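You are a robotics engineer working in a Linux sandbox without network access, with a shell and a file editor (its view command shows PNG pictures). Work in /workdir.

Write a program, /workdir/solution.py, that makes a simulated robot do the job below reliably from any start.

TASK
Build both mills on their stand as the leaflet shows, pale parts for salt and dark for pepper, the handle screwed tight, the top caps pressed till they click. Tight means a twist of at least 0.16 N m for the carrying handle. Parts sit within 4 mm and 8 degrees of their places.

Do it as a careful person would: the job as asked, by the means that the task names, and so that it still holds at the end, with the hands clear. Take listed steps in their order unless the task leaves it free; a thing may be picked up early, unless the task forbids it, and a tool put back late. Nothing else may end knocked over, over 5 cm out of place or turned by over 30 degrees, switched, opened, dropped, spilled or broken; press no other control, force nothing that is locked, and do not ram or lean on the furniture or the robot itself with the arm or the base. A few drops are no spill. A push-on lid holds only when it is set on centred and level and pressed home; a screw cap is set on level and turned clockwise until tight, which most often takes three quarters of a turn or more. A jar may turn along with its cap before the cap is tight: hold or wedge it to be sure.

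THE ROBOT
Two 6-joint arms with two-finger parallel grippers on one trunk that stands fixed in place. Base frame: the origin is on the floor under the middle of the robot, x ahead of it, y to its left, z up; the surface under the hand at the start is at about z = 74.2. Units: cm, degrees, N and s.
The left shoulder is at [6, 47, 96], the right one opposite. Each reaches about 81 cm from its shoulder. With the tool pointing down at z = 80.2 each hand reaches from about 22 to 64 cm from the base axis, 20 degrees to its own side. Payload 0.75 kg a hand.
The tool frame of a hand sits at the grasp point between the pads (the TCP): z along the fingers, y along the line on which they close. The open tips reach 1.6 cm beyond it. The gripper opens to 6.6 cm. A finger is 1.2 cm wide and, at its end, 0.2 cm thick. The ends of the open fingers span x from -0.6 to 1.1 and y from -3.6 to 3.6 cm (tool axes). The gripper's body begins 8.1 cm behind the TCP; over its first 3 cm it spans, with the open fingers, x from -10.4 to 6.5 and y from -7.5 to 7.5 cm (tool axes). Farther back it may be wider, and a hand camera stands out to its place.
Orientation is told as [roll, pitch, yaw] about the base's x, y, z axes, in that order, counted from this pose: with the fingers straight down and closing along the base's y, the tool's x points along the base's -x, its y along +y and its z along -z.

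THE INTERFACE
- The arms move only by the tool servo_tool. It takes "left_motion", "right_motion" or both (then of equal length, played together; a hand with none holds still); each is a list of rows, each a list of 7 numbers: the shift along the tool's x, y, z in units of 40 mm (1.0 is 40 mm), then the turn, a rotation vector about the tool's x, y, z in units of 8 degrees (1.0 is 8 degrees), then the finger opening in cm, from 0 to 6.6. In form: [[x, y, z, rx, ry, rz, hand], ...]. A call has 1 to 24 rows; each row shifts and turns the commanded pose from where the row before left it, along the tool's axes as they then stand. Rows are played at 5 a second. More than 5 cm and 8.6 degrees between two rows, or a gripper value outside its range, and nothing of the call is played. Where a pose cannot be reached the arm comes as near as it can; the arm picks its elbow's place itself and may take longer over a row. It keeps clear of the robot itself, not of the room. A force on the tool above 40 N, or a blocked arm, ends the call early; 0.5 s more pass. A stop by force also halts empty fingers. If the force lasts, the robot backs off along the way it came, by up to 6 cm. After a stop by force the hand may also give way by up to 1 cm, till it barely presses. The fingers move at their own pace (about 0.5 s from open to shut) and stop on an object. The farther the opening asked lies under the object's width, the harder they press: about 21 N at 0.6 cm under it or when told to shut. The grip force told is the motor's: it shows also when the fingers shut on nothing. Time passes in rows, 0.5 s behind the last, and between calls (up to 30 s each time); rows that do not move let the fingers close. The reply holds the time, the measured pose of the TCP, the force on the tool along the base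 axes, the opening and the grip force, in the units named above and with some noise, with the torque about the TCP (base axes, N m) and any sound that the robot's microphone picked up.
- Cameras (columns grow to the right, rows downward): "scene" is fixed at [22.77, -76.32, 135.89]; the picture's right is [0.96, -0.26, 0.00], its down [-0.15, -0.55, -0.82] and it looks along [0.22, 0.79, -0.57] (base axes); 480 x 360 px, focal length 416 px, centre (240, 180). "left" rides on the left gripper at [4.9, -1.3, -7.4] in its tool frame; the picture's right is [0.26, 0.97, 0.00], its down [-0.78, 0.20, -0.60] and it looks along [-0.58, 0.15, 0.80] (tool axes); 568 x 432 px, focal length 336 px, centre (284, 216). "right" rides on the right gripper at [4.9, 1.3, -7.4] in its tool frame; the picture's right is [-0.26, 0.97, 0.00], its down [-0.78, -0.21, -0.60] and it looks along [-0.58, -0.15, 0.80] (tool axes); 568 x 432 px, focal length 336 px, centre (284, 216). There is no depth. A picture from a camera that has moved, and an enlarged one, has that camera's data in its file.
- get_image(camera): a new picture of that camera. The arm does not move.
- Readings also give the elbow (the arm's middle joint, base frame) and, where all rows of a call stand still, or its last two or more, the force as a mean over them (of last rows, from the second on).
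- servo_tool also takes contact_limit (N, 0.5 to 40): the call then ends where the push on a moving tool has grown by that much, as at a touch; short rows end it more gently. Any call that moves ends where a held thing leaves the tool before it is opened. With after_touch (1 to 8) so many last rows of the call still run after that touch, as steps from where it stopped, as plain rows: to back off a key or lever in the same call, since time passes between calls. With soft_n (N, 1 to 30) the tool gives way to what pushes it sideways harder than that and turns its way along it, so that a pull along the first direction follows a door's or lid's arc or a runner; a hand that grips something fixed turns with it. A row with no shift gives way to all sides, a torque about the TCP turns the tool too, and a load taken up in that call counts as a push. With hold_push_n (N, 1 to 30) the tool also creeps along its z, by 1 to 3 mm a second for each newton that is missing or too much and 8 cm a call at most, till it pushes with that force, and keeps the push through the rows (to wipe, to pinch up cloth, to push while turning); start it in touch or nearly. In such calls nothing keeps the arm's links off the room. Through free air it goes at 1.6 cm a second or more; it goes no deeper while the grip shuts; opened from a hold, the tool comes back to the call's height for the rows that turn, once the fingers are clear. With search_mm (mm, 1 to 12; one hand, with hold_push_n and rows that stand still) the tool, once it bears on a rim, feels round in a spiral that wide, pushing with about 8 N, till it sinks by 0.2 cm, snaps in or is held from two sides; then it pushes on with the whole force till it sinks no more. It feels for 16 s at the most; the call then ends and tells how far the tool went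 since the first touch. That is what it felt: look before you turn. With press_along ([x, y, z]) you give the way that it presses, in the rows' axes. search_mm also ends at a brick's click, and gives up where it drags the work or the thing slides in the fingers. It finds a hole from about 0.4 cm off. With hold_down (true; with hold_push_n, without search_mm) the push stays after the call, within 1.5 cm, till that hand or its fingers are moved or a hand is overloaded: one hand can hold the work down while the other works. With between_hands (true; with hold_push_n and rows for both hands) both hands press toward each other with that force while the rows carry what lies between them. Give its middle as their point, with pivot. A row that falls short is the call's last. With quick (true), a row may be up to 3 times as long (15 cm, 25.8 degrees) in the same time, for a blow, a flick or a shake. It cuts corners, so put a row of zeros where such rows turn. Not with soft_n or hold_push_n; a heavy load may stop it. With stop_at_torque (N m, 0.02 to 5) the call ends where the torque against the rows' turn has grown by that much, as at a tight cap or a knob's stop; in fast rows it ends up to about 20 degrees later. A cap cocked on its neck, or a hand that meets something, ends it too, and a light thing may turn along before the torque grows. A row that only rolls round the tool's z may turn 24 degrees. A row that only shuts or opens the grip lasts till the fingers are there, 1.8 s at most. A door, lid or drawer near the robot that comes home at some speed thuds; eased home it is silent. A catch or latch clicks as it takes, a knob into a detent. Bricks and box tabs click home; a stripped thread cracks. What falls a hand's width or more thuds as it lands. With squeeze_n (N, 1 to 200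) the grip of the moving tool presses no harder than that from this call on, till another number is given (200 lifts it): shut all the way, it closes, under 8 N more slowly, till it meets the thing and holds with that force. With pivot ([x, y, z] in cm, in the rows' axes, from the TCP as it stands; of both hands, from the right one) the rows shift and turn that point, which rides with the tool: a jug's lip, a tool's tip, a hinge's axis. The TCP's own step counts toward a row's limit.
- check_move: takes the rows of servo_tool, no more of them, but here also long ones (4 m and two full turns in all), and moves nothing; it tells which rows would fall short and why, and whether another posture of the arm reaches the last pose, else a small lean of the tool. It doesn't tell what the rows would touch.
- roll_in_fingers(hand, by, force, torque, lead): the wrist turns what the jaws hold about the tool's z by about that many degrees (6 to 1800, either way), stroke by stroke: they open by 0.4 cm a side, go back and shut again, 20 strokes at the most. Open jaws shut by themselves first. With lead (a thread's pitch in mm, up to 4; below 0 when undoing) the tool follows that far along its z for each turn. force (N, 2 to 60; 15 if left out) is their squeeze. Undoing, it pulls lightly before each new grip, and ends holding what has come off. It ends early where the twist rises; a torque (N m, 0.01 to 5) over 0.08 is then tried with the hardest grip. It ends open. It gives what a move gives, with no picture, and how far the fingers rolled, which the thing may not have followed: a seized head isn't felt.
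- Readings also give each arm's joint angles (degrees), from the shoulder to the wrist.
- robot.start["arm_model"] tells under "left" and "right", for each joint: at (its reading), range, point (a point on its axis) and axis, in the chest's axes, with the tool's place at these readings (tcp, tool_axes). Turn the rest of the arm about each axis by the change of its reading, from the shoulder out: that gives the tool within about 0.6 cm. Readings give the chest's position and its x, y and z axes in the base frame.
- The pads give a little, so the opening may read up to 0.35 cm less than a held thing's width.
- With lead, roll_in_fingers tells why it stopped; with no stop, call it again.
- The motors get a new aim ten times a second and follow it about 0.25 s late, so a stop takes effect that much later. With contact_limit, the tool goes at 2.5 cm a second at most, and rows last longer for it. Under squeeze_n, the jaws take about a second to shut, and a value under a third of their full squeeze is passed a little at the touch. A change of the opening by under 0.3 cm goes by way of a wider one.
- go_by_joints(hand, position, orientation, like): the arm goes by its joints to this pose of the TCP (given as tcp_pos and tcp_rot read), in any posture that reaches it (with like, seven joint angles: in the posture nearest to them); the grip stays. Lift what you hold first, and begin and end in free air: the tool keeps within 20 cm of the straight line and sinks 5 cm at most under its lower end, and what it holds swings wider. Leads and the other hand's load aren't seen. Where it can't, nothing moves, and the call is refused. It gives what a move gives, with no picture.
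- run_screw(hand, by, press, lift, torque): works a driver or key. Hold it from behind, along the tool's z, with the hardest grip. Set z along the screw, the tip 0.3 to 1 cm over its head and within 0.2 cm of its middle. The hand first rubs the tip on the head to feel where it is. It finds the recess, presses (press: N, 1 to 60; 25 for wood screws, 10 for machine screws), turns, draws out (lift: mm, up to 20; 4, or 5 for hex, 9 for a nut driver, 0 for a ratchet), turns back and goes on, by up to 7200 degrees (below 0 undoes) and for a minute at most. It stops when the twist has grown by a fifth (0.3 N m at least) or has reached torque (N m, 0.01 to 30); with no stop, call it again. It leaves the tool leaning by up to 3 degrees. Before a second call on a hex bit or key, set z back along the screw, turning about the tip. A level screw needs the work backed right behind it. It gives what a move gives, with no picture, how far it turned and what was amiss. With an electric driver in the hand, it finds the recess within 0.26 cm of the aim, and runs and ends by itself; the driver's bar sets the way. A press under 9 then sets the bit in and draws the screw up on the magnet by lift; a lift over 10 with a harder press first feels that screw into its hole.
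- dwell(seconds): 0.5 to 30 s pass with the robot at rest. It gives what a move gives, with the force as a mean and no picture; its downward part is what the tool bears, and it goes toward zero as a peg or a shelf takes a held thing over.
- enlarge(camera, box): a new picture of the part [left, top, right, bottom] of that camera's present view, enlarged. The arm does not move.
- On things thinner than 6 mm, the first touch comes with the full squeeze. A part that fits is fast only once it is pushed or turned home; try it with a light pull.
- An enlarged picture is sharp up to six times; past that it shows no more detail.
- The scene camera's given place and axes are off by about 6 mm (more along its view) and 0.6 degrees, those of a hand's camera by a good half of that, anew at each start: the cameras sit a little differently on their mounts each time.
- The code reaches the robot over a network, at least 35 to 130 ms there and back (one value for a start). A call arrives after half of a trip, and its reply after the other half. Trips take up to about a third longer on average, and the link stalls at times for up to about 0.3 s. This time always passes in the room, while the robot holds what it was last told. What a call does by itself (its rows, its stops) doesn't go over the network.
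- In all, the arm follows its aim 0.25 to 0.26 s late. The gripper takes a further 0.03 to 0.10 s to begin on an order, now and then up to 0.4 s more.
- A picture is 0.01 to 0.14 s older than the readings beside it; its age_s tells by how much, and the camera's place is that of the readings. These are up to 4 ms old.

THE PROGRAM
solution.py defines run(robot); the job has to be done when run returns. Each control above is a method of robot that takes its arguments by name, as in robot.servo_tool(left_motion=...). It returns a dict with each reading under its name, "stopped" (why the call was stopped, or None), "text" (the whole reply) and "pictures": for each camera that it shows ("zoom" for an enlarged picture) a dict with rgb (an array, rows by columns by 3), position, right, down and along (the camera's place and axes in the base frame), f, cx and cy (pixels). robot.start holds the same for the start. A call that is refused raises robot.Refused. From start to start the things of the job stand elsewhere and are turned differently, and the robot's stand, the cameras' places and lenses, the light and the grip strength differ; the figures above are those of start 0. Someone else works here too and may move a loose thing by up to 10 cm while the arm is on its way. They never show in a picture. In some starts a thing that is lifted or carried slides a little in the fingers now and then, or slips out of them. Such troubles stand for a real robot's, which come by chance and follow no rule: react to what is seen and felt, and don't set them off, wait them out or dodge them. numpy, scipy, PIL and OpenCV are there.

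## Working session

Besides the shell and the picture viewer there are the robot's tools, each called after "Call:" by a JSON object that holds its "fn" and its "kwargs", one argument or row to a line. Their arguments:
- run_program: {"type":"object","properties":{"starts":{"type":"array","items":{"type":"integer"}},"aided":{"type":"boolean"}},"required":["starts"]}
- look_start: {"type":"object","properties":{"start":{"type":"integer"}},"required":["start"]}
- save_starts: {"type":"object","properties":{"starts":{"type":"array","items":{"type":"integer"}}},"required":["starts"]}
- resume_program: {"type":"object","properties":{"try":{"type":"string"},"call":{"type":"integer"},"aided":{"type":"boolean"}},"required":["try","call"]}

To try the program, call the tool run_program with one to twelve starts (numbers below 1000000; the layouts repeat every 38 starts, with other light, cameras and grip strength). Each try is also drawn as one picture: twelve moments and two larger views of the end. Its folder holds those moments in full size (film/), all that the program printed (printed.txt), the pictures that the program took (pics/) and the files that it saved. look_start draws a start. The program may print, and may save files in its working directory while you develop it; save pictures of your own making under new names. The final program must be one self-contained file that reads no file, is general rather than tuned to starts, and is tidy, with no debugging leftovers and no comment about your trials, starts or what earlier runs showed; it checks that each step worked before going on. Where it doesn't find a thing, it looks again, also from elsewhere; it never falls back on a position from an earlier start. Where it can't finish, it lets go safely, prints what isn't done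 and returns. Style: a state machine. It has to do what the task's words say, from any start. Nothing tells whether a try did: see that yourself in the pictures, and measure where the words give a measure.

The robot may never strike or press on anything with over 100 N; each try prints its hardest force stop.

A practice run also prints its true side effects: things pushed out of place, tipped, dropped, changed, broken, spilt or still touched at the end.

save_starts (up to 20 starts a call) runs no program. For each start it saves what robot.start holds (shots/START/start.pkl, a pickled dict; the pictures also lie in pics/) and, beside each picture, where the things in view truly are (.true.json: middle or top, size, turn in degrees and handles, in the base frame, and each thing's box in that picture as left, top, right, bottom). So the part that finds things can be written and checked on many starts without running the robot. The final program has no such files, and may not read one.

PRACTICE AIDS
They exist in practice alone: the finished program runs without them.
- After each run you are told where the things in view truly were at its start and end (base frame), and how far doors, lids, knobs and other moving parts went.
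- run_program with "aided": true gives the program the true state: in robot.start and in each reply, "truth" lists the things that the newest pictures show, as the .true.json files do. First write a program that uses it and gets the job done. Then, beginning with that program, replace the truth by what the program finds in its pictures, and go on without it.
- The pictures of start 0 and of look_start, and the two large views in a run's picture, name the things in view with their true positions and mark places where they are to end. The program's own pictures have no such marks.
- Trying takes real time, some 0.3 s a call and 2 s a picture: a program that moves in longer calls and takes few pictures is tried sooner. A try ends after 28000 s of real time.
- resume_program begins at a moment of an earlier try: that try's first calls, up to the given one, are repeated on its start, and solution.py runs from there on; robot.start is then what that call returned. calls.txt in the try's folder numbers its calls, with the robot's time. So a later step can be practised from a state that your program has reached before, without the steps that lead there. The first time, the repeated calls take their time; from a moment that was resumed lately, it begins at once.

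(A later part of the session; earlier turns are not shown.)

```bash
cd /workdir && cat src/i_survey.py src/e_arm.py
```

```text
# --------------------------------------------------------------------------------------
# Looking over the whole table
# --------------------------------------------------------------------------------------

PRESENT, CLEAR = 0.42, 0.52
SURE = 0.165
SLIDES = list(product((0.6, 1.5), (0, -7, 7, -14, 14)))
TILES = [(x, y) for x in (36, 58) for y in (-20, 18)]
# Where a hand looks, from which way and how steeply: x, y, heading, slope (mirrored for the right hand).
VIEWS = ((40, 8, -45, 50), (35, 24, -75, 60), (50, 24, -90, 60), (45, 8, -90, 60), (33, 10, -15, 80),
         (40, 16, 30, 60), (50, 24, 60, 60), (58, 10, -25, 45))


def doubt(thing):
    """How far a thing may have strayed unnoticed from where it is believed to be."""
    if thing.kind not in HANDLING:
        return deviations(0.05, 0.01, 0.05, 0.2)
    if isinstance(thing.parent, Thing):
        return deviations(0.05, 0.03, 0.3, 0.01)
    if thing.parent:
        lever = np.eye(6)
        lever[:3, 3:] = np.cross(np.eye(3), thing.local.p - HANDLING[thing.kind].contact).T
        return lever @ np.diag(np.r_[0.12, 0.05, 0.12, np.radians([0.6, 1.5, 0.6])] ** 2) @ lever.T
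    if thing.tilt > 45:
        return deviations(0.15, 0.05, 1.0, 3.0)
    return deviations(0.15, 0.03, 2.0 if thing.kind == "head" else 0.2, 0.01)


def slid(thing, drop, degrees):
    """A held thing's place in the tool's frame, had it slid down and swung between the fingers."""
    contact = HANDLING[thing.kind].contact
    return Pose(contact - drop * thing.parent.pose.R[2], turn_y(np.radians(degrees))) @ Pose(-contact) @ thing.local


class Survey:
    """Pictures from all round, in which the kit is found anew."""

    def __init__(self, rig, kit, pictures):
        self.rig, self.belief, self.kit, self.pictures = rig, rig.belief, kit, pictures

    def taken_by(self, camera):
        return [picture for picture in self.pictures if picture.camera is camera]

    def recall(self):
        """Fit each picture with the arms as they then stood; then aim each again with all that was learnt."""
        now = self.rig.reply
        for learning, picture in product((True, False), self.pictures):
            self.rig.note(picture.readings)
            saved = self.belief.saved()
            self.belief.fit([picture], self.kit.things)
            if not learning:
                self.belief.restore(saved)
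        self.rig.note(now)

    def find_fingers(self):
        """Fit each hand's camera to its own dark fingers, the one thing that all its pictures share."""
        for arm in self.rig.arms:
            palest = np.max([picture.rgb for picture in self.taken_by(arm.camera)], axis=0)
            outline = Picture(dict(self.rig.lenses[arm.side], rgb=np.clip(palest, 60, 110)), arm.camera)
            self.belief.fit([outline], [Thing("open fingers", Pose(), arm.tool)], coarse=(20.0, 12.0, 6.0))

    def find_stand(self):
        stand, overhead = self.kit.stand, self.taken_by(self.rig.scene)
        saved, fixed = self.belief.saved(), [stand, *self.kit.built.values()]
        for pictures in (None, overhead, self.pictures):
            if pictures:
                stand.local = search(pictures, "stand", standing(headings=range(-120, -59, 3)), STAND_AREA)[0].thing.pose
                self.belief.loosen(stand, deviations(1.5, 0.03, 0.1, 2.0), keep=0)
            else:
                self.belief.loosen(stand, 25 * doubt(stand))
            self.belief.fit(overhead, fixed)
            if support(overhead, [stand], fixed) > PRESENT:
                return
            self.belief.restore(saved)
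        raise Trouble("the stand is not to be seen")

    def find_rack(self):
        spindles = [thing.pose.p for thing in self.kit.loose if thing.kind == "spindle"]
        if spindles and not self.kit.racks:
            rack = search(self.pictures, "rack", standing(headings=range(0, 180, 4)), around(spindles[0], 11), self.kit.things)[0].thing
            self.belief.loosen(rack, 25 * doubt(rack))
            self.kit.racks.append(rack)
        for thing in self.kit.loose:
            if thing.kind in RACKED and thing.tilt < 4 and thing.pose.p[2] < TABLE + 1:
                base = np.r_[thing.pose.p[:2], TABLE + RACK_FLOOR]
                thing.local = Pose(base - UP * RACK_FLOOR * all(rack.distance(base[None]) > 0 for rack in self.kit.racks))

    def strays(self, lost, reach):
        """Where a part that was lost may have got to: on its side, on the stand, or part way to its seat."""
        step, things, area = self.kit.todo[0], self.kit.things, around(lost.middle, reach)
        finds = search(self.pictures, lost.kind, lying(lost.kind) + standing([STAND_TOP]), area, things)
        finds = [find for find in finds if find.thing.tilt > 45 or self.kit.stand.distance(find.thing.pose.p[None] - UP) < 0]
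        goal = self.kit.seat_goal(step)
        if lost.kind == step.kind and norm((lost.pose.p - goal.point)[:2]) < 4:
            finds += [pinpoint(self.pictures, lost.kind, Pose(goal.point + UP * z), things) for z in np.arange(0, goal.rise, 0.15)]
        return finds

    def find_parts(self, lost, reach, refuted, bears_out):
        """Replace the loose parts by the best finds that have room beside each other; doubtful ones must be borne out."""
        kit, earlier = self.kit, self.kit.loose
        kit.loose, wanted = [], Counter(step.kind for step in kit.todo)
        for thing in earlier:
            self.belief.forget(thing)
        self.recall()
        finds = self.strays(lost, reach) if lost and lost.kind in wanted else []
        finds += [pinpoint(self.pictures, thing.kind, thing.pose, kit.things) for thing in earlier]
        for kind in wanted:
            finds += search(self.pictures, kind, standing((0.0, RACK_FLOOR) if kind in RACKED else (0.0,)), WORK_AREA, kit.things)

        def trust(find):
            return find.score / 2 ** sum(thing.kind == find.thing.kind and norm(thing.middle - find.thing.middle) < 1.5 for thing in refuted)

        rejected = []
        for find in sorted(finds, key=trust, reverse=True):
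            thing = find.thing
            others = [other for other in rejected if other.kind == thing.kind]
            if not wanted[thing.kind] or len(others) > 8 or any(is_alike(thing.pose, other.pose) for other in others):
                continue
            if is_within(thing, WORK_AREA) and has_room(thing, kit.loose if kit.is_threaded(thing, kit.todo[0]) else kit.things):
                if (trust(find) > SURE and thing.tilt < 45) or bears_out(thing):
                    wanted[thing.kind] -= 1
                    kit.loose.append(thing)
                else:
                    rejected.append(thing)
        self.find_rack()
        for thing in kit.loose:
            self.belief.loosen(thing, 2 * doubt(thing) + deviations(0, 0.2, 5.0, 0) * kit.is_threaded(thing, kit.todo[0]))
        self.recall()
        for thing in kit.loose:
            thing.shade = shade(self.pictures, thing)


# --------------------------------------------------------------------------------------
# The robot: its shape, its soft joints and its cameras
# --------------------------------------------------------------------------------------

OPEN = 6.6


def frustum(front, back):
    """Corners of a body between two rectangles (z, x from, x to, y from, y to) in tool axes."""
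    return np.array([(x, y, z) for z, x0, x1, y0, y1 in (front, back) for x in (x0, x1) for y in (y0, y1)])


def filled(corners, largest):
    """Spheres (x, y, z, radius) that fill such a body."""
    spheres, length, depth = [], corners[0, 2] - corners[4, 2], 0.0
    while depth < length:
        low, high = (corners[i] + (corners[i + 4] - corners[i]) * depth / length for i in (0, 3))
        radius = np.clip((high - low)[:2].min() / 2, 0.15, largest)
        inset = np.clip(depth, 0.8 * radius, length - 0.8 * radius)
        xs, ys = (np.linspace(a + 0.8 * radius, b - 0.8 * radius, max(int(np.ceil((b - a) / (1.7 * radius) - 0.2)), 1))
                  for a, b in zip(low[:2], high[:2]))
        spheres += [(x, y, corners[0, 2] - inset, radius) for x in xs for y in ys]
        depth = inset + max(1.4 * radius, 0.4) if inset < length - 0.8 * radius else length
    return np.array(spheres)


def arm_gap(spheres, others):
    """The least distance between two sets of spheres."""
    return (cdist(spheres[:, :3], others[:, :3]) - spheres[:, 3:] - others[:, 3]).min()


def sight_line(focus, eye):
    steps = np.arange(3, norm(eye - focus), 1.5)[:, None]
    return np.c_[focus + steps * unit(eye - focus), 0 * steps]


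FINGER = [frustum((1.6, -0.15, 1.0, 0.0, 0.22), (-4.6, -2.4, 2.4, 0.1, 2.8)),
          frustum((-4.6, -2.9, 2.9, -0.1, 3.3), (-7.0, -3.0, 3.0, -0.1, 3.8))]
BODY = [frustum((-7.0, -3.7, 3.3, -7.8, 7.8), (-10.7, -4.2, 3.3, -7.8, 7.8)),
        frustum((-9.4, -11.5, -6.3, -2.9, 2.9), (-13.8, -11.5, -6.3, -2.9, 2.9)),
        frustum((-10.7, -6.3, -3.0, -1.6, 1.6), (-13.5, -6.3, -3.0, -1.6, 1.6)),
        frustum((-10.7, -3.3, 3.3, -3.3, 3.3), (-23.0, -3.3, 3.3, -3.3, 3.3))]
FINGER_SPHERES = np.vstack([filled(FINGER[0], 0.8), filled(FINGER[1], 1.2)])
BODY_SPHERES = np.vstack([filled(piece, size) for piece, size in zip(BODY, (1.3, 1.4, 1.4, 3.9))])
LINK_RADIUS, LENS_RADIUS = 4.0, 1.5
FINGERS, LINKS = 2 * len(FINGER_SPHERES), 14

FRICTION = np.radians([0.1, 0.95, 0.3, 0.06, 0.15, 0.02])
OFFSET_DOUBT = np.diag(np.radians([1.0, 1.0, 1.2, 3.0, 3.0, 3.0]) ** 2)
DRIFT_DOUBT = deviations(0.08, 0.08, 0.2, 0.2)
BEARING = 13.0
MOUNT_DOUBT = deviations(0.27, 0.38, 0.35, 0.35)


class Offsets:
    def __init__(self, angles):
        self.angles = angles

    def moved(self, step):
        return Offsets(self.angles + step)


class Joints(Frame):
    """The tool's pose from the joint readings q and their unknown offsets."""

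    def __init__(self, kinematics, q):
        super().__init__(Offsets(np.zeros(6)))
        self.kinematics, self.q = kinematics, q

    @property
    def pose(self):
        return self.kinematics.pose(self.q + self.local.angles)

    def twists(self):
        _, points, axes = self.kinematics.chain(self.q + self.local.angles)
        return np.c_[np.cross(points, axes), axes].T


def camera_pose(data):
    u, _, v = np.linalg.svd(np.c_[data["right"], data["down"], data["along"]])
    return Pose(data["position"], u @ v)


class Arm:
    """One arm. Postures are true joint angles; `aim` is what its motors were last told."""

    def __init__(self, side, start, belief):
        self.side, self.belief, self.sign = side, belief, 1 if side == "left" else -1
        self.kinematics = Kinematics(start["arm_model"][side], np.array(start["chest position"]))
        self.joints = Joints(self.kinematics, self.kinematics.angles(start[side + "_joint angles"]))
        self.tool = Frame(parent=self.joints)
        self.opening, self.held, self.held_width = OPEN, None, 0.0
        belief.loosen(self.joints, OFFSET_DOUBT)
        belief.loosen(self.tool, DRIFT_DOUBT)
        self.read(start)
        self.aim = self.joints.q.copy()
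        self.camera = Frame(self.tool.pose.inv() @ camera_pose(start["pictures"][side]), self.tool)
        belief.loosen(self.camera, MOUNT_DOUBT)

    def read(self, reply):
        q = self.kinematics.angles(reply[self.side + "_joint angles"])
        q += np.linalg.pinv(self.kinematics.jacobian(q)[:3]) @ (reply[self.side + "_tcp_pos"] - self.kinematics.pose(q).p)
        keep = np.exp(-max(norm(q - self.joints.q) - 0.005, 0) / 0.8)
        self.tool.local = Pose().towards(self.tool.local, keep)
        self.belief.loosen(self.tool, DRIFT_DOUBT * (1 - keep ** 2), keep)
        self.joints.q, self.width = q, reply[self.side + "_width"]

    def holds(self):
        return self.held is not None and self.width > 0.6 * self.held_width

    @property
    def posture(self):
        return self.joints.q + self.joints.local.angles

    def posture_for(self, pose, margin=9.0):
        """The posture that puts the tool at a pose, or None if it is within `margin` degrees of a limit or a straight joint."""
        q = self.kinematics.solve(pose @ self.tool.local.inv())
        if q is None:
            return None
        read = np.degrees(q - self.joints.local.angles)
        room = np.r_[read - np.degrees(self.kinematics.low), (np.degrees(self.kinematics.high) - read) * [1, 3, 1, 1, 1, 1],
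                     read[4], read[2] - 17, (170 - abs(read[3])) / 2]
        return q if room.min() > margin else None

    def spheres(self, q=None, width=None):
        """The room that the arm takes: finger spheres first."""
        tool, points, _ = self.kinematics.chain(self.posture if q is None else q)
        finger = FINGER_SPHERES + [0, (self.width if width is None else width) / 2, 0, 0]
        lens = np.r_[self.camera.local.p + [0.3, 0, -0.8], LENS_RADIUS]
        hand = np.vstack([finger, finger * [1, -1, 1, 1], lens, BODY_SPHERES])
        hand[:, :3] = (tool @ self.tool.local).out(hand[:, :3])
        links = np.vstack([np.linspace(points[i], points[i + 1], LINKS // 2 + 1)[1:] for i in (1, 2)])
        return np.vstack([hand, np.c_[links, np.full(len(links), LINK_RADIUS)]])

    def load(self, q):
        """The room that the held thing takes."""
        return self.held.spheres(self.kinematics.pose(q) @ self.tool.local @ self.held.local) if self.held else np.zeros((0, 4))

    def room(self):
        """The room that the arm and its load take now."""
        return np.vstack([self.spheres(), self.load(self.posture)])

    def cover(self, picture):
        """Mark where this arm is in a picture's way."""
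        tool, points, _ = self.kinematics.chain(self.posture)
        own = picture.camera is self.camera
        doubt = np.sqrt(np.trace(self.belief.spread(self.tool, picture.camera, tool.p)) / 3)
        pieces = [(piece + [0, self.width / 2, 0]) * [1, side, 1] for piece in FINGER for side in (1, -1)]
        if not own:
            pieces += BODY + [frustum((1.2, -1.2, 1.2, -1.2, 1.2), (-1.2, -1.2, 1.2, -1.2, 1.2)) + self.camera.local.p + [0.3, 0, -0.8]]
            box = frustum((1, -1, 1, -1, 1), (-1, -1, 1, -1, 1)) * LINK_RADIUS * 0.75
            for i in (1, 2):
                picture.cover(np.vstack([points[i] + box, points[i + 1] + box]), 0)
        for piece in pieces:
            picture.cover(self.tool.pose.out(piece), 0.03 + min(doubt, 0.5))

    def sag(self, q):
        """How far the shoulder's aim must lie above its reading to carry the arm."""
        reach = norm((self.kinematics.pose(q).p - self.kinematics.shoulder)[:2])
        return np.radians([0, -0.026 * (reach - 33), 0, 0, 0, 0])

    def aim_at(self, aim):
        """Rows that take the motors' aim straight to new joint angles."""
        command, target = self.kinematics.pose(self.aim), self.kinematics.pose(aim)
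        count = int(max(norm(target.p - command.p) / 4.6, np.degrees(norm(target.minus(command)[3:])) / 8)) + 1
        self.aim, rows = aim, []
        for k in range(count):
            step = command.towards(target, 1 / (count - k))
            rows.append([*(command.into(step.p) / 4).tolist(), *(np.degrees(rotvec(command.R.T @ step.R)) / 8).tolist(), self.opening])
            command = step
        return rows

    def rows(self, postures):
        """Rows that lead through the postures, each joint aimed past its friction."""
        last, rows = self.joints.q, []
        lag = self.aim - last - self.sag(last)
        self.sliding = np.zeros(6)
        for q in np.array(postures) - self.joints.local.angles:
            way, urge = np.sign(q - last), np.minimum(np.abs(q - last) / np.radians(0.06), 1)
            lag = lag + urge * (way * np.clip(way * lag, FRICTION, FRICTION + np.radians(0.8)) - lag)
            self.sliding, last = np.where(urge == 1, way, self.sliding), q
            rows += self.aim_at(q + self.sag(q) + lag)
        return rows

    def anchor(self, before):
        """A joint that has just slid trails its aim by its friction: keep the reckoned aim in step with that."""
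        q = self.joints.q
        slid = (q - before) * self.sliding > np.radians(0.2)
        trust = min(0.3 + 2 * norm(q - before), 0.7)
        self.aim = self.aim + trust * slid * (q + self.sag(q) + self.sliding * FRICTION - self.aim)


def eased(arm, stops, pace):
    """Postures through the stops, about `pace` cm apart at the tool and closer at both ends."""
    poses = [arm.kinematics.pose(q) for q in stops]
    moves = np.array([b.minus(a) for a, b in zip(poses, poses[1:])])
    sizes = np.max([norm(moves[:, :3], axis=1), np.degrees(norm(moves[:, 3:], axis=1)) / 2.2,
                    np.degrees(np.abs(np.diff(stops, axis=0)).max(1)) / 4], axis=0) + 1e-6
    count = int(sizes.sum() / pace) + 1
    share = np.linspace(0, 1, count + 1 + (count > 2))[1:]
    along = sizes.sum() * (share + (3 * share ** 2 - 2 * share ** 3 - share) * 0.4)
    return list(np.transpose([np.interp(along, np.r_[0, sizes.cumsum()], angles) for angles in np.transpose(stops)]))


class Rig:
    """The robot as a whole, and what is believed about it."""

    def __init__(self, robot):
        self.robot, self.belief = robot, Belief()
        self.arms = [Arm(side, robot.start, self.belief) for side in ("left", "right")]
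        self.scene = Frame(camera_pose(robot.start["pictures"]["scene"]))
        self.belief.loosen(self.scene, deviations(0.7, 0.7, 0.6, 0.6))
        self.cameras = {self.scene: "scene", **{arm.camera: arm.side for arm in self.arms}}
        self.lenses, self.reply, self.heard = robot.start["pictures"], robot.start, ""

    def call(self, control, **arguments):
        try:
            reply = getattr(self.robot, control)(**arguments)
        except self.robot.Refused as refusal:
            raise Trouble(f"{control} was refused: {refusal}") from refusal
        self.heard += str(reply.get("heard") or "")
        return reply

    def other(self, arm):
        return self.arms[arm is self.arms[0]]

    def note(self, reply):
        self.reply = reply
        for arm in self.arms:
            arm.read(reply)
        return reply

    def rest(self, seconds=0.5):
        return self.note(self.call("dwell", seconds=seconds))

    def play(self, arm, postures, touching=False):
        """Move an arm through postures, and make sure that it follows."""
        for leg in np.array_split(postures, (len(postures) + 21) // 22):
            before, rows = arm.joints.q, arm.rows(leg)
            for k in range(0, len(rows), 24):
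                self.servo(arm, rows[k:k + 24])
            miss = arm.joints.pose.minus(arm.kinematics.pose(leg[-1]))
            if norm(miss[:3]) > 2.2 or np.degrees(norm(miss[3:])) > 5:
                arm.aim = arm.joints.q + arm.sag(arm.joints.q)
                raise Trouble(f"the {arm.side} arm falls short of its aim")
            if not touching:
                arm.anchor(before)

    def servo(self, arm, rows):
        stopped = self.note(self.call("servo_tool", **{arm.side + "_motion": rows}))["stopped"]
        if stopped:
            arm.aim = arm.joints.q.copy()
            if "left the tool" in stopped:
                arm.held_width = np.inf
            raise Trouble(stopped)
        if arm.held and not arm.holds():
            raise Trouble(f"the {arm.held.kind} slipped out")

    def ease(self, arm):
        """Stop pressing: aim the motors at where the arm is."""
        self.servo(arm, arm.aim_at(arm.joints.q + arm.sag(arm.joints.q)))

    def grip(self, arm, opening):
        arm.opening = float(opening)
        self.servo(arm, [[0.0] * 6 + [arm.opening]] * 3)

    def settle(self, arm, goal, point=np.zeros(3), across=0.1, height=0.2, tries=5):
        """Nudge the tool till a point of it lies within these distances of where `goal` puts it, or it bears on something."""
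        for attempt in range(tries + 1):
            tool = arm.tool.pose
            miss = np.r_[goal.out(point) - tool.out(point), goal.minus(tool)[3:]]
            done = norm(miss[:2]) < across and abs(miss[2]) < height and np.degrees(norm(miss[3:5])) < 1.0
            if done or attempt == tries or self.reply[arm.side + "_ft_force"][2] > BEARING:
                return done
            twists = arm.joints.twists()
            moves = np.vstack([twists[:3] + np.cross(twists[3:].T, tool.out(point)).T, twists[3:]])
            care = 1 / np.r_[across, across, height, np.radians([1.0, 1.0, 3.0])]
            reluctance = np.diag(1 / np.radians([2.0, 0.7, 1.2, 6.0, 3.0, 6.0]))
            step = np.linalg.lstsq(np.vstack([moves * care[:, None], reluctance]), np.r_[miss * care, np.zeros(6)], rcond=None)[0]
            self.play(arm, [arm.posture + step / 2, arm.posture + step])

    def sees(self, camera, point):
        """Whether a point lies in a camera's field, with no other arm in between."""
        lens, q = self.lenses[self.cameras[camera]], camera.pose.into(point)
        sight = sight_line(point, camera.pose.p)
        return (np.abs(q[:2]) * lens["f"] < 0.9 * q[2] * np.array([lens["cx"], lens["cy"]])).all() and all(
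            arm_gap(sight, arm.spheres()[FINGERS:]) > 0 for arm in self.arms if arm.camera is not camera)

    def look(self, camera, focus=None, size=0.0):
        """A new picture; with a focus, enlarged to show about `size` cm to each side of that point."""
        name = self.cameras[camera]
        whole = self.lenses[name]
        frame = np.array(np.shape(whole["rgb"])[1::-1])
        half = frame / 2
        if focus is not None:
            q = camera.pose.into(focus)
            half = half * np.clip(size * whole["f"] / q[2] / half[1], 1 / 6, 1)
        if half[0] > 0.45 * frame[0]:
            data = self.call("get_image", camera=name)["pictures"][name]
        else:
            middle = np.clip(np.array([whole["cx"], whole["cy"]]) + whole["f"] * q[:2] / q[2], half, frame - half)
            data = self.call("enlarge", camera=name, box=np.r_[middle - half, middle + half].tolist())["pictures"]["zoom"]
        picture = Picture(data, camera, self.reply)
        for arm in self.arms:
            arm.cover(picture)
        return picture
```

```bash
cd /workdir && cat src/j_job.py
```

```text
# --------------------------------------------------------------------------------------
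# The job: a state machine in which each state returns the next one
# --------------------------------------------------------------------------------------

PATIENCE = 7
FASTENED = ("handle", "cap")
STATIONS, TIGHT, MOST_TURNING = 9, 0.17, 3000


class Job:
    def __init__(self, robot):
        self.rig, self.kit = Rig(robot), Kit()
        self.belief, self.arms = self.rig.belief, self.rig.arms
        self.arm, self.part, self.goal, self.grip, self.facing = self.arms[0], None, None, None, None
        self.gates, self.misses, self.watched_from = [], 0, []
        self.headings, self.twists, self.turned = [], [], 0.0
        self.errands, self.fast, self.refuted = None, set(), []
        self.troubles, self.surveyed = 0, False
        self.belief.loosen(self.kit.stand, doubt(self.kit.stand))

    def run(self):
        state = self.survey
        while state:
            state = self.advance(state)

    def advance(self, state):
        try:
            return state()
        except Trouble as trouble:
            print(f"Trouble in '{state.__name__}': {trouble}")
            self.troubles, self.surveyed = self.troubles + 1, False
            if self.part and state in (self.choose, self.approach, self.grasp):
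                self.refuted.append(copy(self.part))
            return self.recover if self.troubles < PATIENCE + 4 else self.report

    # ---- Moving ----

    @property
    def obstacles(self):
        return self.kit.obstacles(self.arm.held)

    def go(self, arm, pose):
        goal = arm.posture_for(pose, 5.0)
        way = goal is not None and route(arm, goal, self.obstacles, self.rig.other(arm).room())
        if not way:
            raise Trouble(f"the {arm.side} arm has no free way")
        self.rig.play(arm, way)

    def park(self, arm):
        home = Pose([24, 33 * arm.sign, TABLE + 30], leaning(-38 * arm.sign, 15))
        if norm(arm.tool.pose.p - home.p) > 3:
            arm.opening = OPEN
            self.go(arm, home)

    def park_both(self):
        for arm in (self.rig.other(self.arm), self.arm)[::(-1) ** self.troubles]:
            self.park(arm)

    def upright(self, base):
        """The tool's pose that holds the part upright with its base at a point."""
        return Pose(base, self.facing) @ self.part.local.inv()

    def bring_to(self, base, touching=False):
        """Take the held part straight to a point, in stages that each start from where it really got."""
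        start = self.part.pose.p
        count = int(norm(base - start) / 3.0) + 1
        for k in range(count):
            self.rig.play(self.arm, line(self.arm, self.upright(start + (base - start) * (k + 1) / count), 0.4), touching)

    def swing_to(self, heading, height, touching=False):
        """Take the tool round the handle's axis."""
        arm = self.arm
        grip = arm.held.local.inv() if arm.held else self.grip
        now = bearing(arm.tool.pose.R @ grip.R[0])
        poses = [Pose(self.goal.point + UP * height, turn_z(h)) @ grip
                 for h in np.linspace(now, heading, int(abs(heading - now) / (4 if touching else 7)) + 2)[1:]]
        self.rig.play(arm, postures_for(arm, poses), touching)
        return poses[-1]

    def attach(self, thing, parent, covariance):
        thing.local, thing.parent = parent.pose.inv() @ thing.pose if parent else thing.pose, parent
        self.belief.loosen(thing, covariance, keep=0)

    def let_go(self, opening):
        arm, held = self.arm, self.arm.held
        arm.held = None
        if held:
            self.attach(held, self.kit.stand if self.goal.step else None, deviations(0.1, 0.15, 1.0, 0.01))
        self.rig.ease(arm)
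        self.rig.grip(arm, opening)

    # ---- Seeing ----

    def views(self, focus, size):
        """Pictures from the working hand, and enlarged ones from each other camera that can see a point."""
        others = [self.rig.other(self.arm).camera, self.rig.scene]
        return [self.rig.look(self.arm.camera)] + [self.rig.look(camera, focus, size) for camera in others if self.rig.sees(camera, focus)]

    def observe(self, pictures, subjects):
        """Fit the belief to pictures, with ever more doubt till they bear the subjects out; how well they do."""
        things, saved, best = self.kit.things, self.belief.saved(), (-np.inf,)
        held = self.arm.held
        for scale, slide in [(1, None), (3, None), (8, None)] + [(4, slide) for slide in SLIDES if held in subjects]:
            self.belief.restore(saved)
            if slide:
                held.local = slid(held, *slide)
            for thing in subjects:
                self.belief.loosen(thing, scale ** 2 * doubt(thing))
            for arm in self.arms:
                self.belief.loosen(arm.tool, (scale - 1) ** 2 * DRIFT_DOUBT)
            self.belief.fit(pictures, things)
            of_things = [support(pictures, [thing], things) for thing in subjects]
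            shares = of_things + [support([picture], subjects, things, CLEAR) for picture in pictures]
            worth = np.mean(shares) + min(shares) - 0.1 * np.log(scale)
            if worth > best[0]:
                best = (worth, min(of_things), self.belief.saved())
            if min(shares) >= CLEAR:
                break
        self.belief.restore(best[2])
        for picture in pictures:
            picture.pose = picture.camera.pose
        return best[1]

    def confirm(self, pictures):
        """Make sure that the part is where it is believed to be."""
        if self.observe(pictures, [self.part]) < PRESENT - 0.02 * self.troubles:
            raise Trouble(f"the {self.part.kind} is not seen where it should be")

    def close_ups(self, focus, size):
        """Enlarged pictures of a point from several sides, taken from high above the table."""
        yield self.rig.look(self.rig.scene, focus, size)
        for arm in self.arms:
            for change in (-30, 0, 30):
                heading = bearing(focus - arm.kinematics.shoulder) + change
                poses = [viewing(arm, focus, heading, slope, 32 / np.sin(np.radians(slope))) for slope in (56, 48, 41)]
                for pose in [pose for pose in poses if arm.posture_for(pose, 5.0) is not None][:1]:
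                    self.go(arm, pose)
                    yield self.rig.look(arm.camera, focus, size)
            self.park(arm)

    def bears_out(self, thing):
        """Whether close-ups show a thing that the survey has only hinted at."""
        things, shares = self.kit.things + [thing], []
        self.belief.loosen(thing, 2 * doubt(thing))
        for picture in self.close_ups(thing.middle, 5 + thing.shape.height / 2):
            saved = self.belief.saved()
            self.belief.fit([picture], things)
            shares.append(support([picture], [thing], things))
            self.belief.restore(saved)
        self.belief.forget(thing)
        self.shares = shares
        return np.median([share for share in shares if share] or 0) > CLEAR - 0.01 * (2 + self.troubles)

    def watch(self, focus):
        """Bring the idle hand's camera to where it sees a point across the other view of it."""
        worker, arm = self.arm, self.rig.other(self.arm)
        busy = np.vstack([worker.spheres(), worker.spheres()[:-LINKS] - np.r_[UP * (self.part.pose.p - self.goal.point), 0]])
        overhead = self.part.kind == "handle"
        other_eye = (self.rig.scene if overhead else worker.camera).pose.p
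        screens = self.kit.obstacles(self.part, *self.goal.near)
        choices = []
        for change, slope, distance in product(range(-60, 61, 15), (15, 28, 42), (22, 29)):
            heading = bearing(focus - arm.kinematics.shoulder) + change
            pose = viewing(arm, focus, heading, slope, distance)
            q = arm.posture_for(pose)
            if q is None:
                continue
            spheres, sight = arm.spheres(q), sight_line(focus, pose.out(arm.camera.local.p))
            if gaps(spheres, self.obstacles).min() < 2 or arm_gap(spheres, busy) < 4:
                continue
            free = min(gaps(sight, screens).min(), arm_gap(sight[1:], worker.spheres()) + 1)
            across = abs(np.sin(np.radians(abs(heading - bearing(focus - other_eye)) - 10)))
            hiding = overhead and arm_gap(sight_line(focus, other_eye), spheres) < 1.5
            tried = any(abs(heading - earlier) < 25 for earlier in self.watched_from)
            choices.append((3 * across + 0.6 * min(free, 2.5) - 0.03 * distance - abs(slope - 25) / 40 - abs(change) / 120
                            - 2 * hiding - 3 * tried, heading, pose))
        for _, heading, pose in sorted(choices, key=lambda choice: -choice[0])[:6]:
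            way = route(arm, arm.posture_for(pose), self.obstacles, worker.room())
            if way:
                self.watched_from.append(heading)
                return self.rig.play(arm, way)

    # ---- States ----

    def survey(self):
        """Look over the table from many places, from other ones after trouble, and find the kit."""
        rig, kit = self.rig, self.kit
        self.park_both()
        if self.troubles >= PATIENCE:
            return self.report
        aside = min(self.troubles, 1) * turn_z(140 * self.troubles)[0]
        pictures = [rig.look(rig.scene, [x, y, TABLE + 3] + aside, 14) for x, y in TILES]
        known, kit.surroundings = kit.surroundings.places, Surroundings()
        try:
            for arm in self.arms:
                for x, y, heading, slope in VIEWS:
                    pose = viewing(arm, [x, y * arm.sign, TABLE] + 3 * aside, (heading + 12 * aside[0]) * arm.sign, slope, 38)
                    if arm.posture_for(pose, 5.0) is not None:
                        self.go(arm, pose)
                        pictures.append(rig.look(arm.camera))
                self.park(arm)
            survey = Survey(rig, kit, pictures)
            survey.find_fingers()
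            survey.find_stand()
            survey.find_parts(self.part, 12 * (1 + self.troubles // 3), self.refuted, self.bears_out)
            known = np.vstack([known, [thing.pose.p[:2] for thing in kit.things]])
        finally:
            kit.surroundings = Surroundings(known)
        self.errands, self.surveyed = None, True
        return self.choose

    def choose(self):
        """Settle which part is taken next, by which hand and how."""
        kit = self.kit
        if not kit.todo:
            return self.finish
        if not self.surveyed or self.troubles >= PATIENCE:
            return self.survey
        step, part = kit.todo[0], kit.part_for(kit.todo[0])
        self.part = part
        if part is None:
            raise Trouble(f"no {step.kind} is found")
        for kit.surroundings.rim in Surroundings.RIMS:
            direct = kit.plan_step(self.arms)
            if self.errands is None or direct.cost > EASY:
                self.errands = kit.errands(self.arms)
            asides = (kit.plan_aside(self.arms, thing) for thing, due in self.errands.items() if due == step)
            plan = next(filter(None, asides), direct)
            if plan.cost < np.inf:
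                _, self.part, self.goal, self.arm, self.grip, self.facing = plan
                return self.approach
        raise Trouble(f"no hand can take the {step.kind}")

    def grasp_pose(self):
        return Pose(self.part.pose.p, self.facing) @ self.grip

    def approach(self):
        """Come up to the part, and see at two distances that it is still there."""
        arm, part, planned = self.arm, self.part, self.part.pose.p
        self.park(self.rig.other(arm))
        arm.opening = opening_for(part.kind)
        self.go(arm, backed(self.grasp_pose(), 6.5))
        for distance in (2.5, None):
            self.confirm([self.rig.look(arm.camera)])
            if norm(part.pose.p - planned) > 0.6:
                return self.withdraw
            if distance:
                self.rig.play(arm, line(arm, backed(self.grasp_pose(), distance)))
        return self.inspect if self.is_done() else self.grasp

    def withdraw(self):
        """Draw back from a part that is not where the grip was planned."""
        self.troubles, self.errands = self.troubles + 1, None
        self.rig.play(self.arm, line(self.arm, backed(self.arm.tool.pose, 3)))
        return self.choose

    def grasp(self):
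        arm, part, pose = self.arm, self.part, self.grasp_pose()
        self.rig.rest()
        self.rig.play(arm, line(arm, pose))
        self.rig.settle(arm, pose, HANDLING[part.kind].contact, across=0.15, height=0.12)
        self.rig.grip(arm, 0)
        width = grip_width(part.kind)
        if abs(arm.width + 0.15 - width) > min(0.6, width / 2):
            raise Trouble(f"the fingers shut to {arm.width:.1f} cm on the {part.kind}")
        threaded, lift = self.goal.step and self.kit.is_threaded(part, self.goal.step), lift_for(part)
        part.local, part.parent = Pose(part.pose.p, self.facing), None
        self.attach(part, arm.tool, np.diag(np.r_[0.15, 0.06, 0.15, np.radians([1.0, 2.0, 1.0])] ** 2))
        part.local.p[1] = 0
        arm.held, arm.held_width, self.rig.heard = part, arm.width, ""
        self.gates, self.misses = HANDLING[part.kind].gates[bool(threaded):] if self.goal.step else [], 0
        if threaded:
            self.facing = turn_z(bearing(self.facing[:, 0]))
            return self.align if self.gates else self.lower
        self.rig.play(arm, line(arm, lifted(arm.tool.pose, lift)))
        return self.carry

    def carry(self):
        part, goal = self.part, self.goal
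        cost, frame = self.kit.placing(self.arm, part, part.local.inv(), goal)
        if cost == np.inf:
            cost, frame = self.kit.placing(self.arm, part, self.grip, goal)
        self.facing = frame.R
        self.go(self.arm, self.upright(goal.point + UP * (goal.rise + 0.8)))
        if self.gates:
            return self.align
        self.confirm(self.views(part.middle, 8))
        return self.lower

    def gate(self):
        """The thing that forms the next narrow place, and the middle of that place."""
        return self.kit.guide(self.goal.step, self.gates[0]), self.kit.gate_point(self.goal.step, self.gates[0])

    def align(self):
        """Hold the part just above the next narrow place, and centre it by sight."""
        arm, part, play = self.arm, self.part, self.gates[0].play
        guide, point = self.gate()
        self.bring_to(point + UP * 1.6)
        if not self.misses:
            self.watched_from = []
        if self.misses != 1:
            self.watch(point + UP)
        for thing in self.goal.near:
            self.belief.loosen(thing, doubt(thing))
        for _ in range(4):
            before = self.gate()[1] - part.pose.p
            pictures = self.views(self.gate()[1] + UP, 4.5 + self.misses)
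            if self.observe(pictures, [part, guide]) < PRESENT - 0.015 * (self.misses + self.troubles):
                return self.missed("is not seen clearly")
            change = norm(self.gate()[1] - part.pose.p - before)
            self.rig.rest()
            self.rig.settle(arm, self.upright(self.gate()[1] + UP * 0.5), part.local.p, across=play)
            if change < 0.15 + play:
                break
        return self.thread

    def missed(self, how):
        self.misses += 1
        if self.misses > 4:
            self.bring_to(self.gate()[1] + UP * 2)
            raise Trouble(f"the {self.part.kind} {how}")
        return self.align

    def thread(self):
        """Lower the part through the narrow place, and check that it has passed."""
        part, (guide, point) = self.part, self.gate()
        self.bring_to(point - UP * min(1.1, point[2] - self.goal.point[2] + 0.4), touching=True)
        if part.pose.p[2] < point[2] - 0.28 and (part.kind == "handle" or part.pose.p[2] > self.goal.point[2] + 1.5):
            self.observe(self.views(point, 4.5), [part])
        off = part.pose.p - self.gate()[1]
        if off[2] > -0.28 or norm(off[:2]) > self.gates[0].play + 0.6:
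            return self.missed("does not go on")
        self.gates, self.misses = self.gates[1:], 0
        return self.align if self.gates else self.lower

    def lower(self):
        part, seat = self.part, self.goal.point
        guide = self.goal.step and self.kit.guide(self.goal.step, HANDLING[part.kind].gates[-1])
        if guide:
            seat = self.kit.seat(self.goal.step) if guide is self.kit.stand else guide.pose.out(UP * (seat[2] - guide.pose.p[2]))
            self.goal = self.goal._replace(point=seat)
        if part.pose.p[2] > seat[2] + 1.5:
            self.bring_to(seat + UP)
        if guide and part.kind in FASTENED:
            return self.engage if part.kind == "handle" else self.press
        if part.pose.p[2] > seat[2] + 0.15:
            self.bring_to(seat - UP * 0.3, touching=True)
        return self.release

    def engage(self):
        """Give the handle its first part turn on the stud."""
        self.park(self.rig.other(self.arm))
        low, high = sweep(self.arm, self.goal.point, self.grip, self.obstacles, opening_for("handle"))
        if high - low < 25:
            raise Trouble("there is no room to turn the handle")
        self.headings, self.twists = np.linspace(high, low, STATIONS + 1), []
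        self.swing_to(low, 0.1, touching=True)
        return self.regrip

    def regrip(self):
        """Swing back for the next stroke. The first runs with open fingers, to learn the joints' own friction."""
        self.let_go(opening_for("handle"))
        self.belief.loosen(self.kit.stand, doubt(self.kit.stand))
        self.confirm([self.rig.look(self.arm.camera)])
        self.goal = self.kit.seat_goal(self.goal.step)
        self.rig.rest()
        self.rig.settle(self.arm, self.swing_to(self.headings[0], 0.25), PAD, across=0.15, height=0.3)
        if self.twists:
            self.rig.grip(self.arm, 0)
            if self.arm.width < grip_width("handle") - 0.8:
                raise Trouble("the fingers missed the handle")
        return self.screw

    def screw(self):
        """One clockwise stroke; at each station the twist is compared with what it was there in the earlier strokes."""
        twists, extra = [], []
        for k, heading in enumerate(self.headings[1:]):
            self.swing_to(heading, -0.05, touching=True)
            twists.append(self.rig.reply[self.arm.side + "_ft_torque"][2])
            if self.twists:
                self.turned += self.headings[k] - heading
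                extra.append(twists[k] - np.median([stroke[k] for stroke in self.twists]))
            if self.turned > 400 and sum(extra[-3:]) > 3 * TIGHT and sum(twist > TIGHT for twist in extra[-3:]) > 1:
                self.fast.add(self.goal.step)
                self.belief.loosen(self.part, deviations(0, 0.3, 0, 0))
                return self.release
        if self.turned > MOST_TURNING:
            self.turned = 0.0
            raise Trouble("the handle turns without getting tight")
        self.twists.append(twists)
        return self.regrip

    def press(self):
        """Push the cap down, harder each time, till it clicks."""
        for depth in (0.4, 0.8, 1.2, 1.6):
            if "snap" not in self.rig.heard:
                self.bring_to(self.goal.point - UP * depth, touching=True)
        self.rig.rest()
        if "snap" in self.rig.heard:
            self.fast.add(self.goal.step)
        return self.release

    def release(self):
        arm, pose = self.arm, self.arm.tool.pose
        self.let_go(opening_for(self.part.kind))
        self.rig.play(arm, line(arm, backed(pose, 4)))
        return self.inspect

    def is_done(self):
        step = self.goal.step
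        return step and self.kit.is_seated(self.part, step) and (step.kind not in FASTENED or step in self.fast)

    def inspect(self):
        """See that the part is where it belongs before it counts as done."""
        part, step = self.part, self.goal.step
        self.confirm(self.views(part.middle, 8))
        if not step:
            self.errands = {thing: due for thing, due in (self.errands or {}).items() if thing is not part}
        elif self.is_done():
            if not part.parent:
                self.attach(part, self.kit.stand, doubt(part))
            self.kit.mount(part)
            self.troubles, self.part = 0, None
        else:
            raise Trouble(f"the {part.kind} is not home")
        return self.choose

    def recover(self):
        """Set down or let go whatever is held, and draw back."""
        arm, part = self.arm, self.part
        self.rig.rest()
        on_its_way = arm.held and not (self.goal.step and self.kit.is_threaded(part, self.goal.step))
        if on_its_way and arm.holds() and self.troubles < PATIENCE + 2:
            goals = self.kit.free_spots(part)
            costs = [self.kit.placing(arm, part, part.local.inv(), goal)[0] + k for k, goal in enumerate(goals)]
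            if min(costs, default=np.inf) < np.inf:
                self.goal, self.gates = goals[int(np.argmin(costs))], []
                return self.carry
        if arm.held or arm.opening == 0:
            self.let_go(opening_for(part.kind))
        if part and part.distance(arm.tool.pose.p[None]) < 3:
            self.rig.play(arm, line(arm, backed(arm.tool.pose, 4)))
        return self.survey if self.kit.todo else self.finish

    def finish(self):
        self.park_both()
        return self.report

    def report(self):
        left = [f"{step.mill} {step.kind}" if step.mill else step.kind for step in self.kit.todo]
        print("Not done: " + ", ".join(left) if left else "Both mills are built, the handle is tight and the caps have clicked.")


def run(robot):
    Job(robot).run()
```

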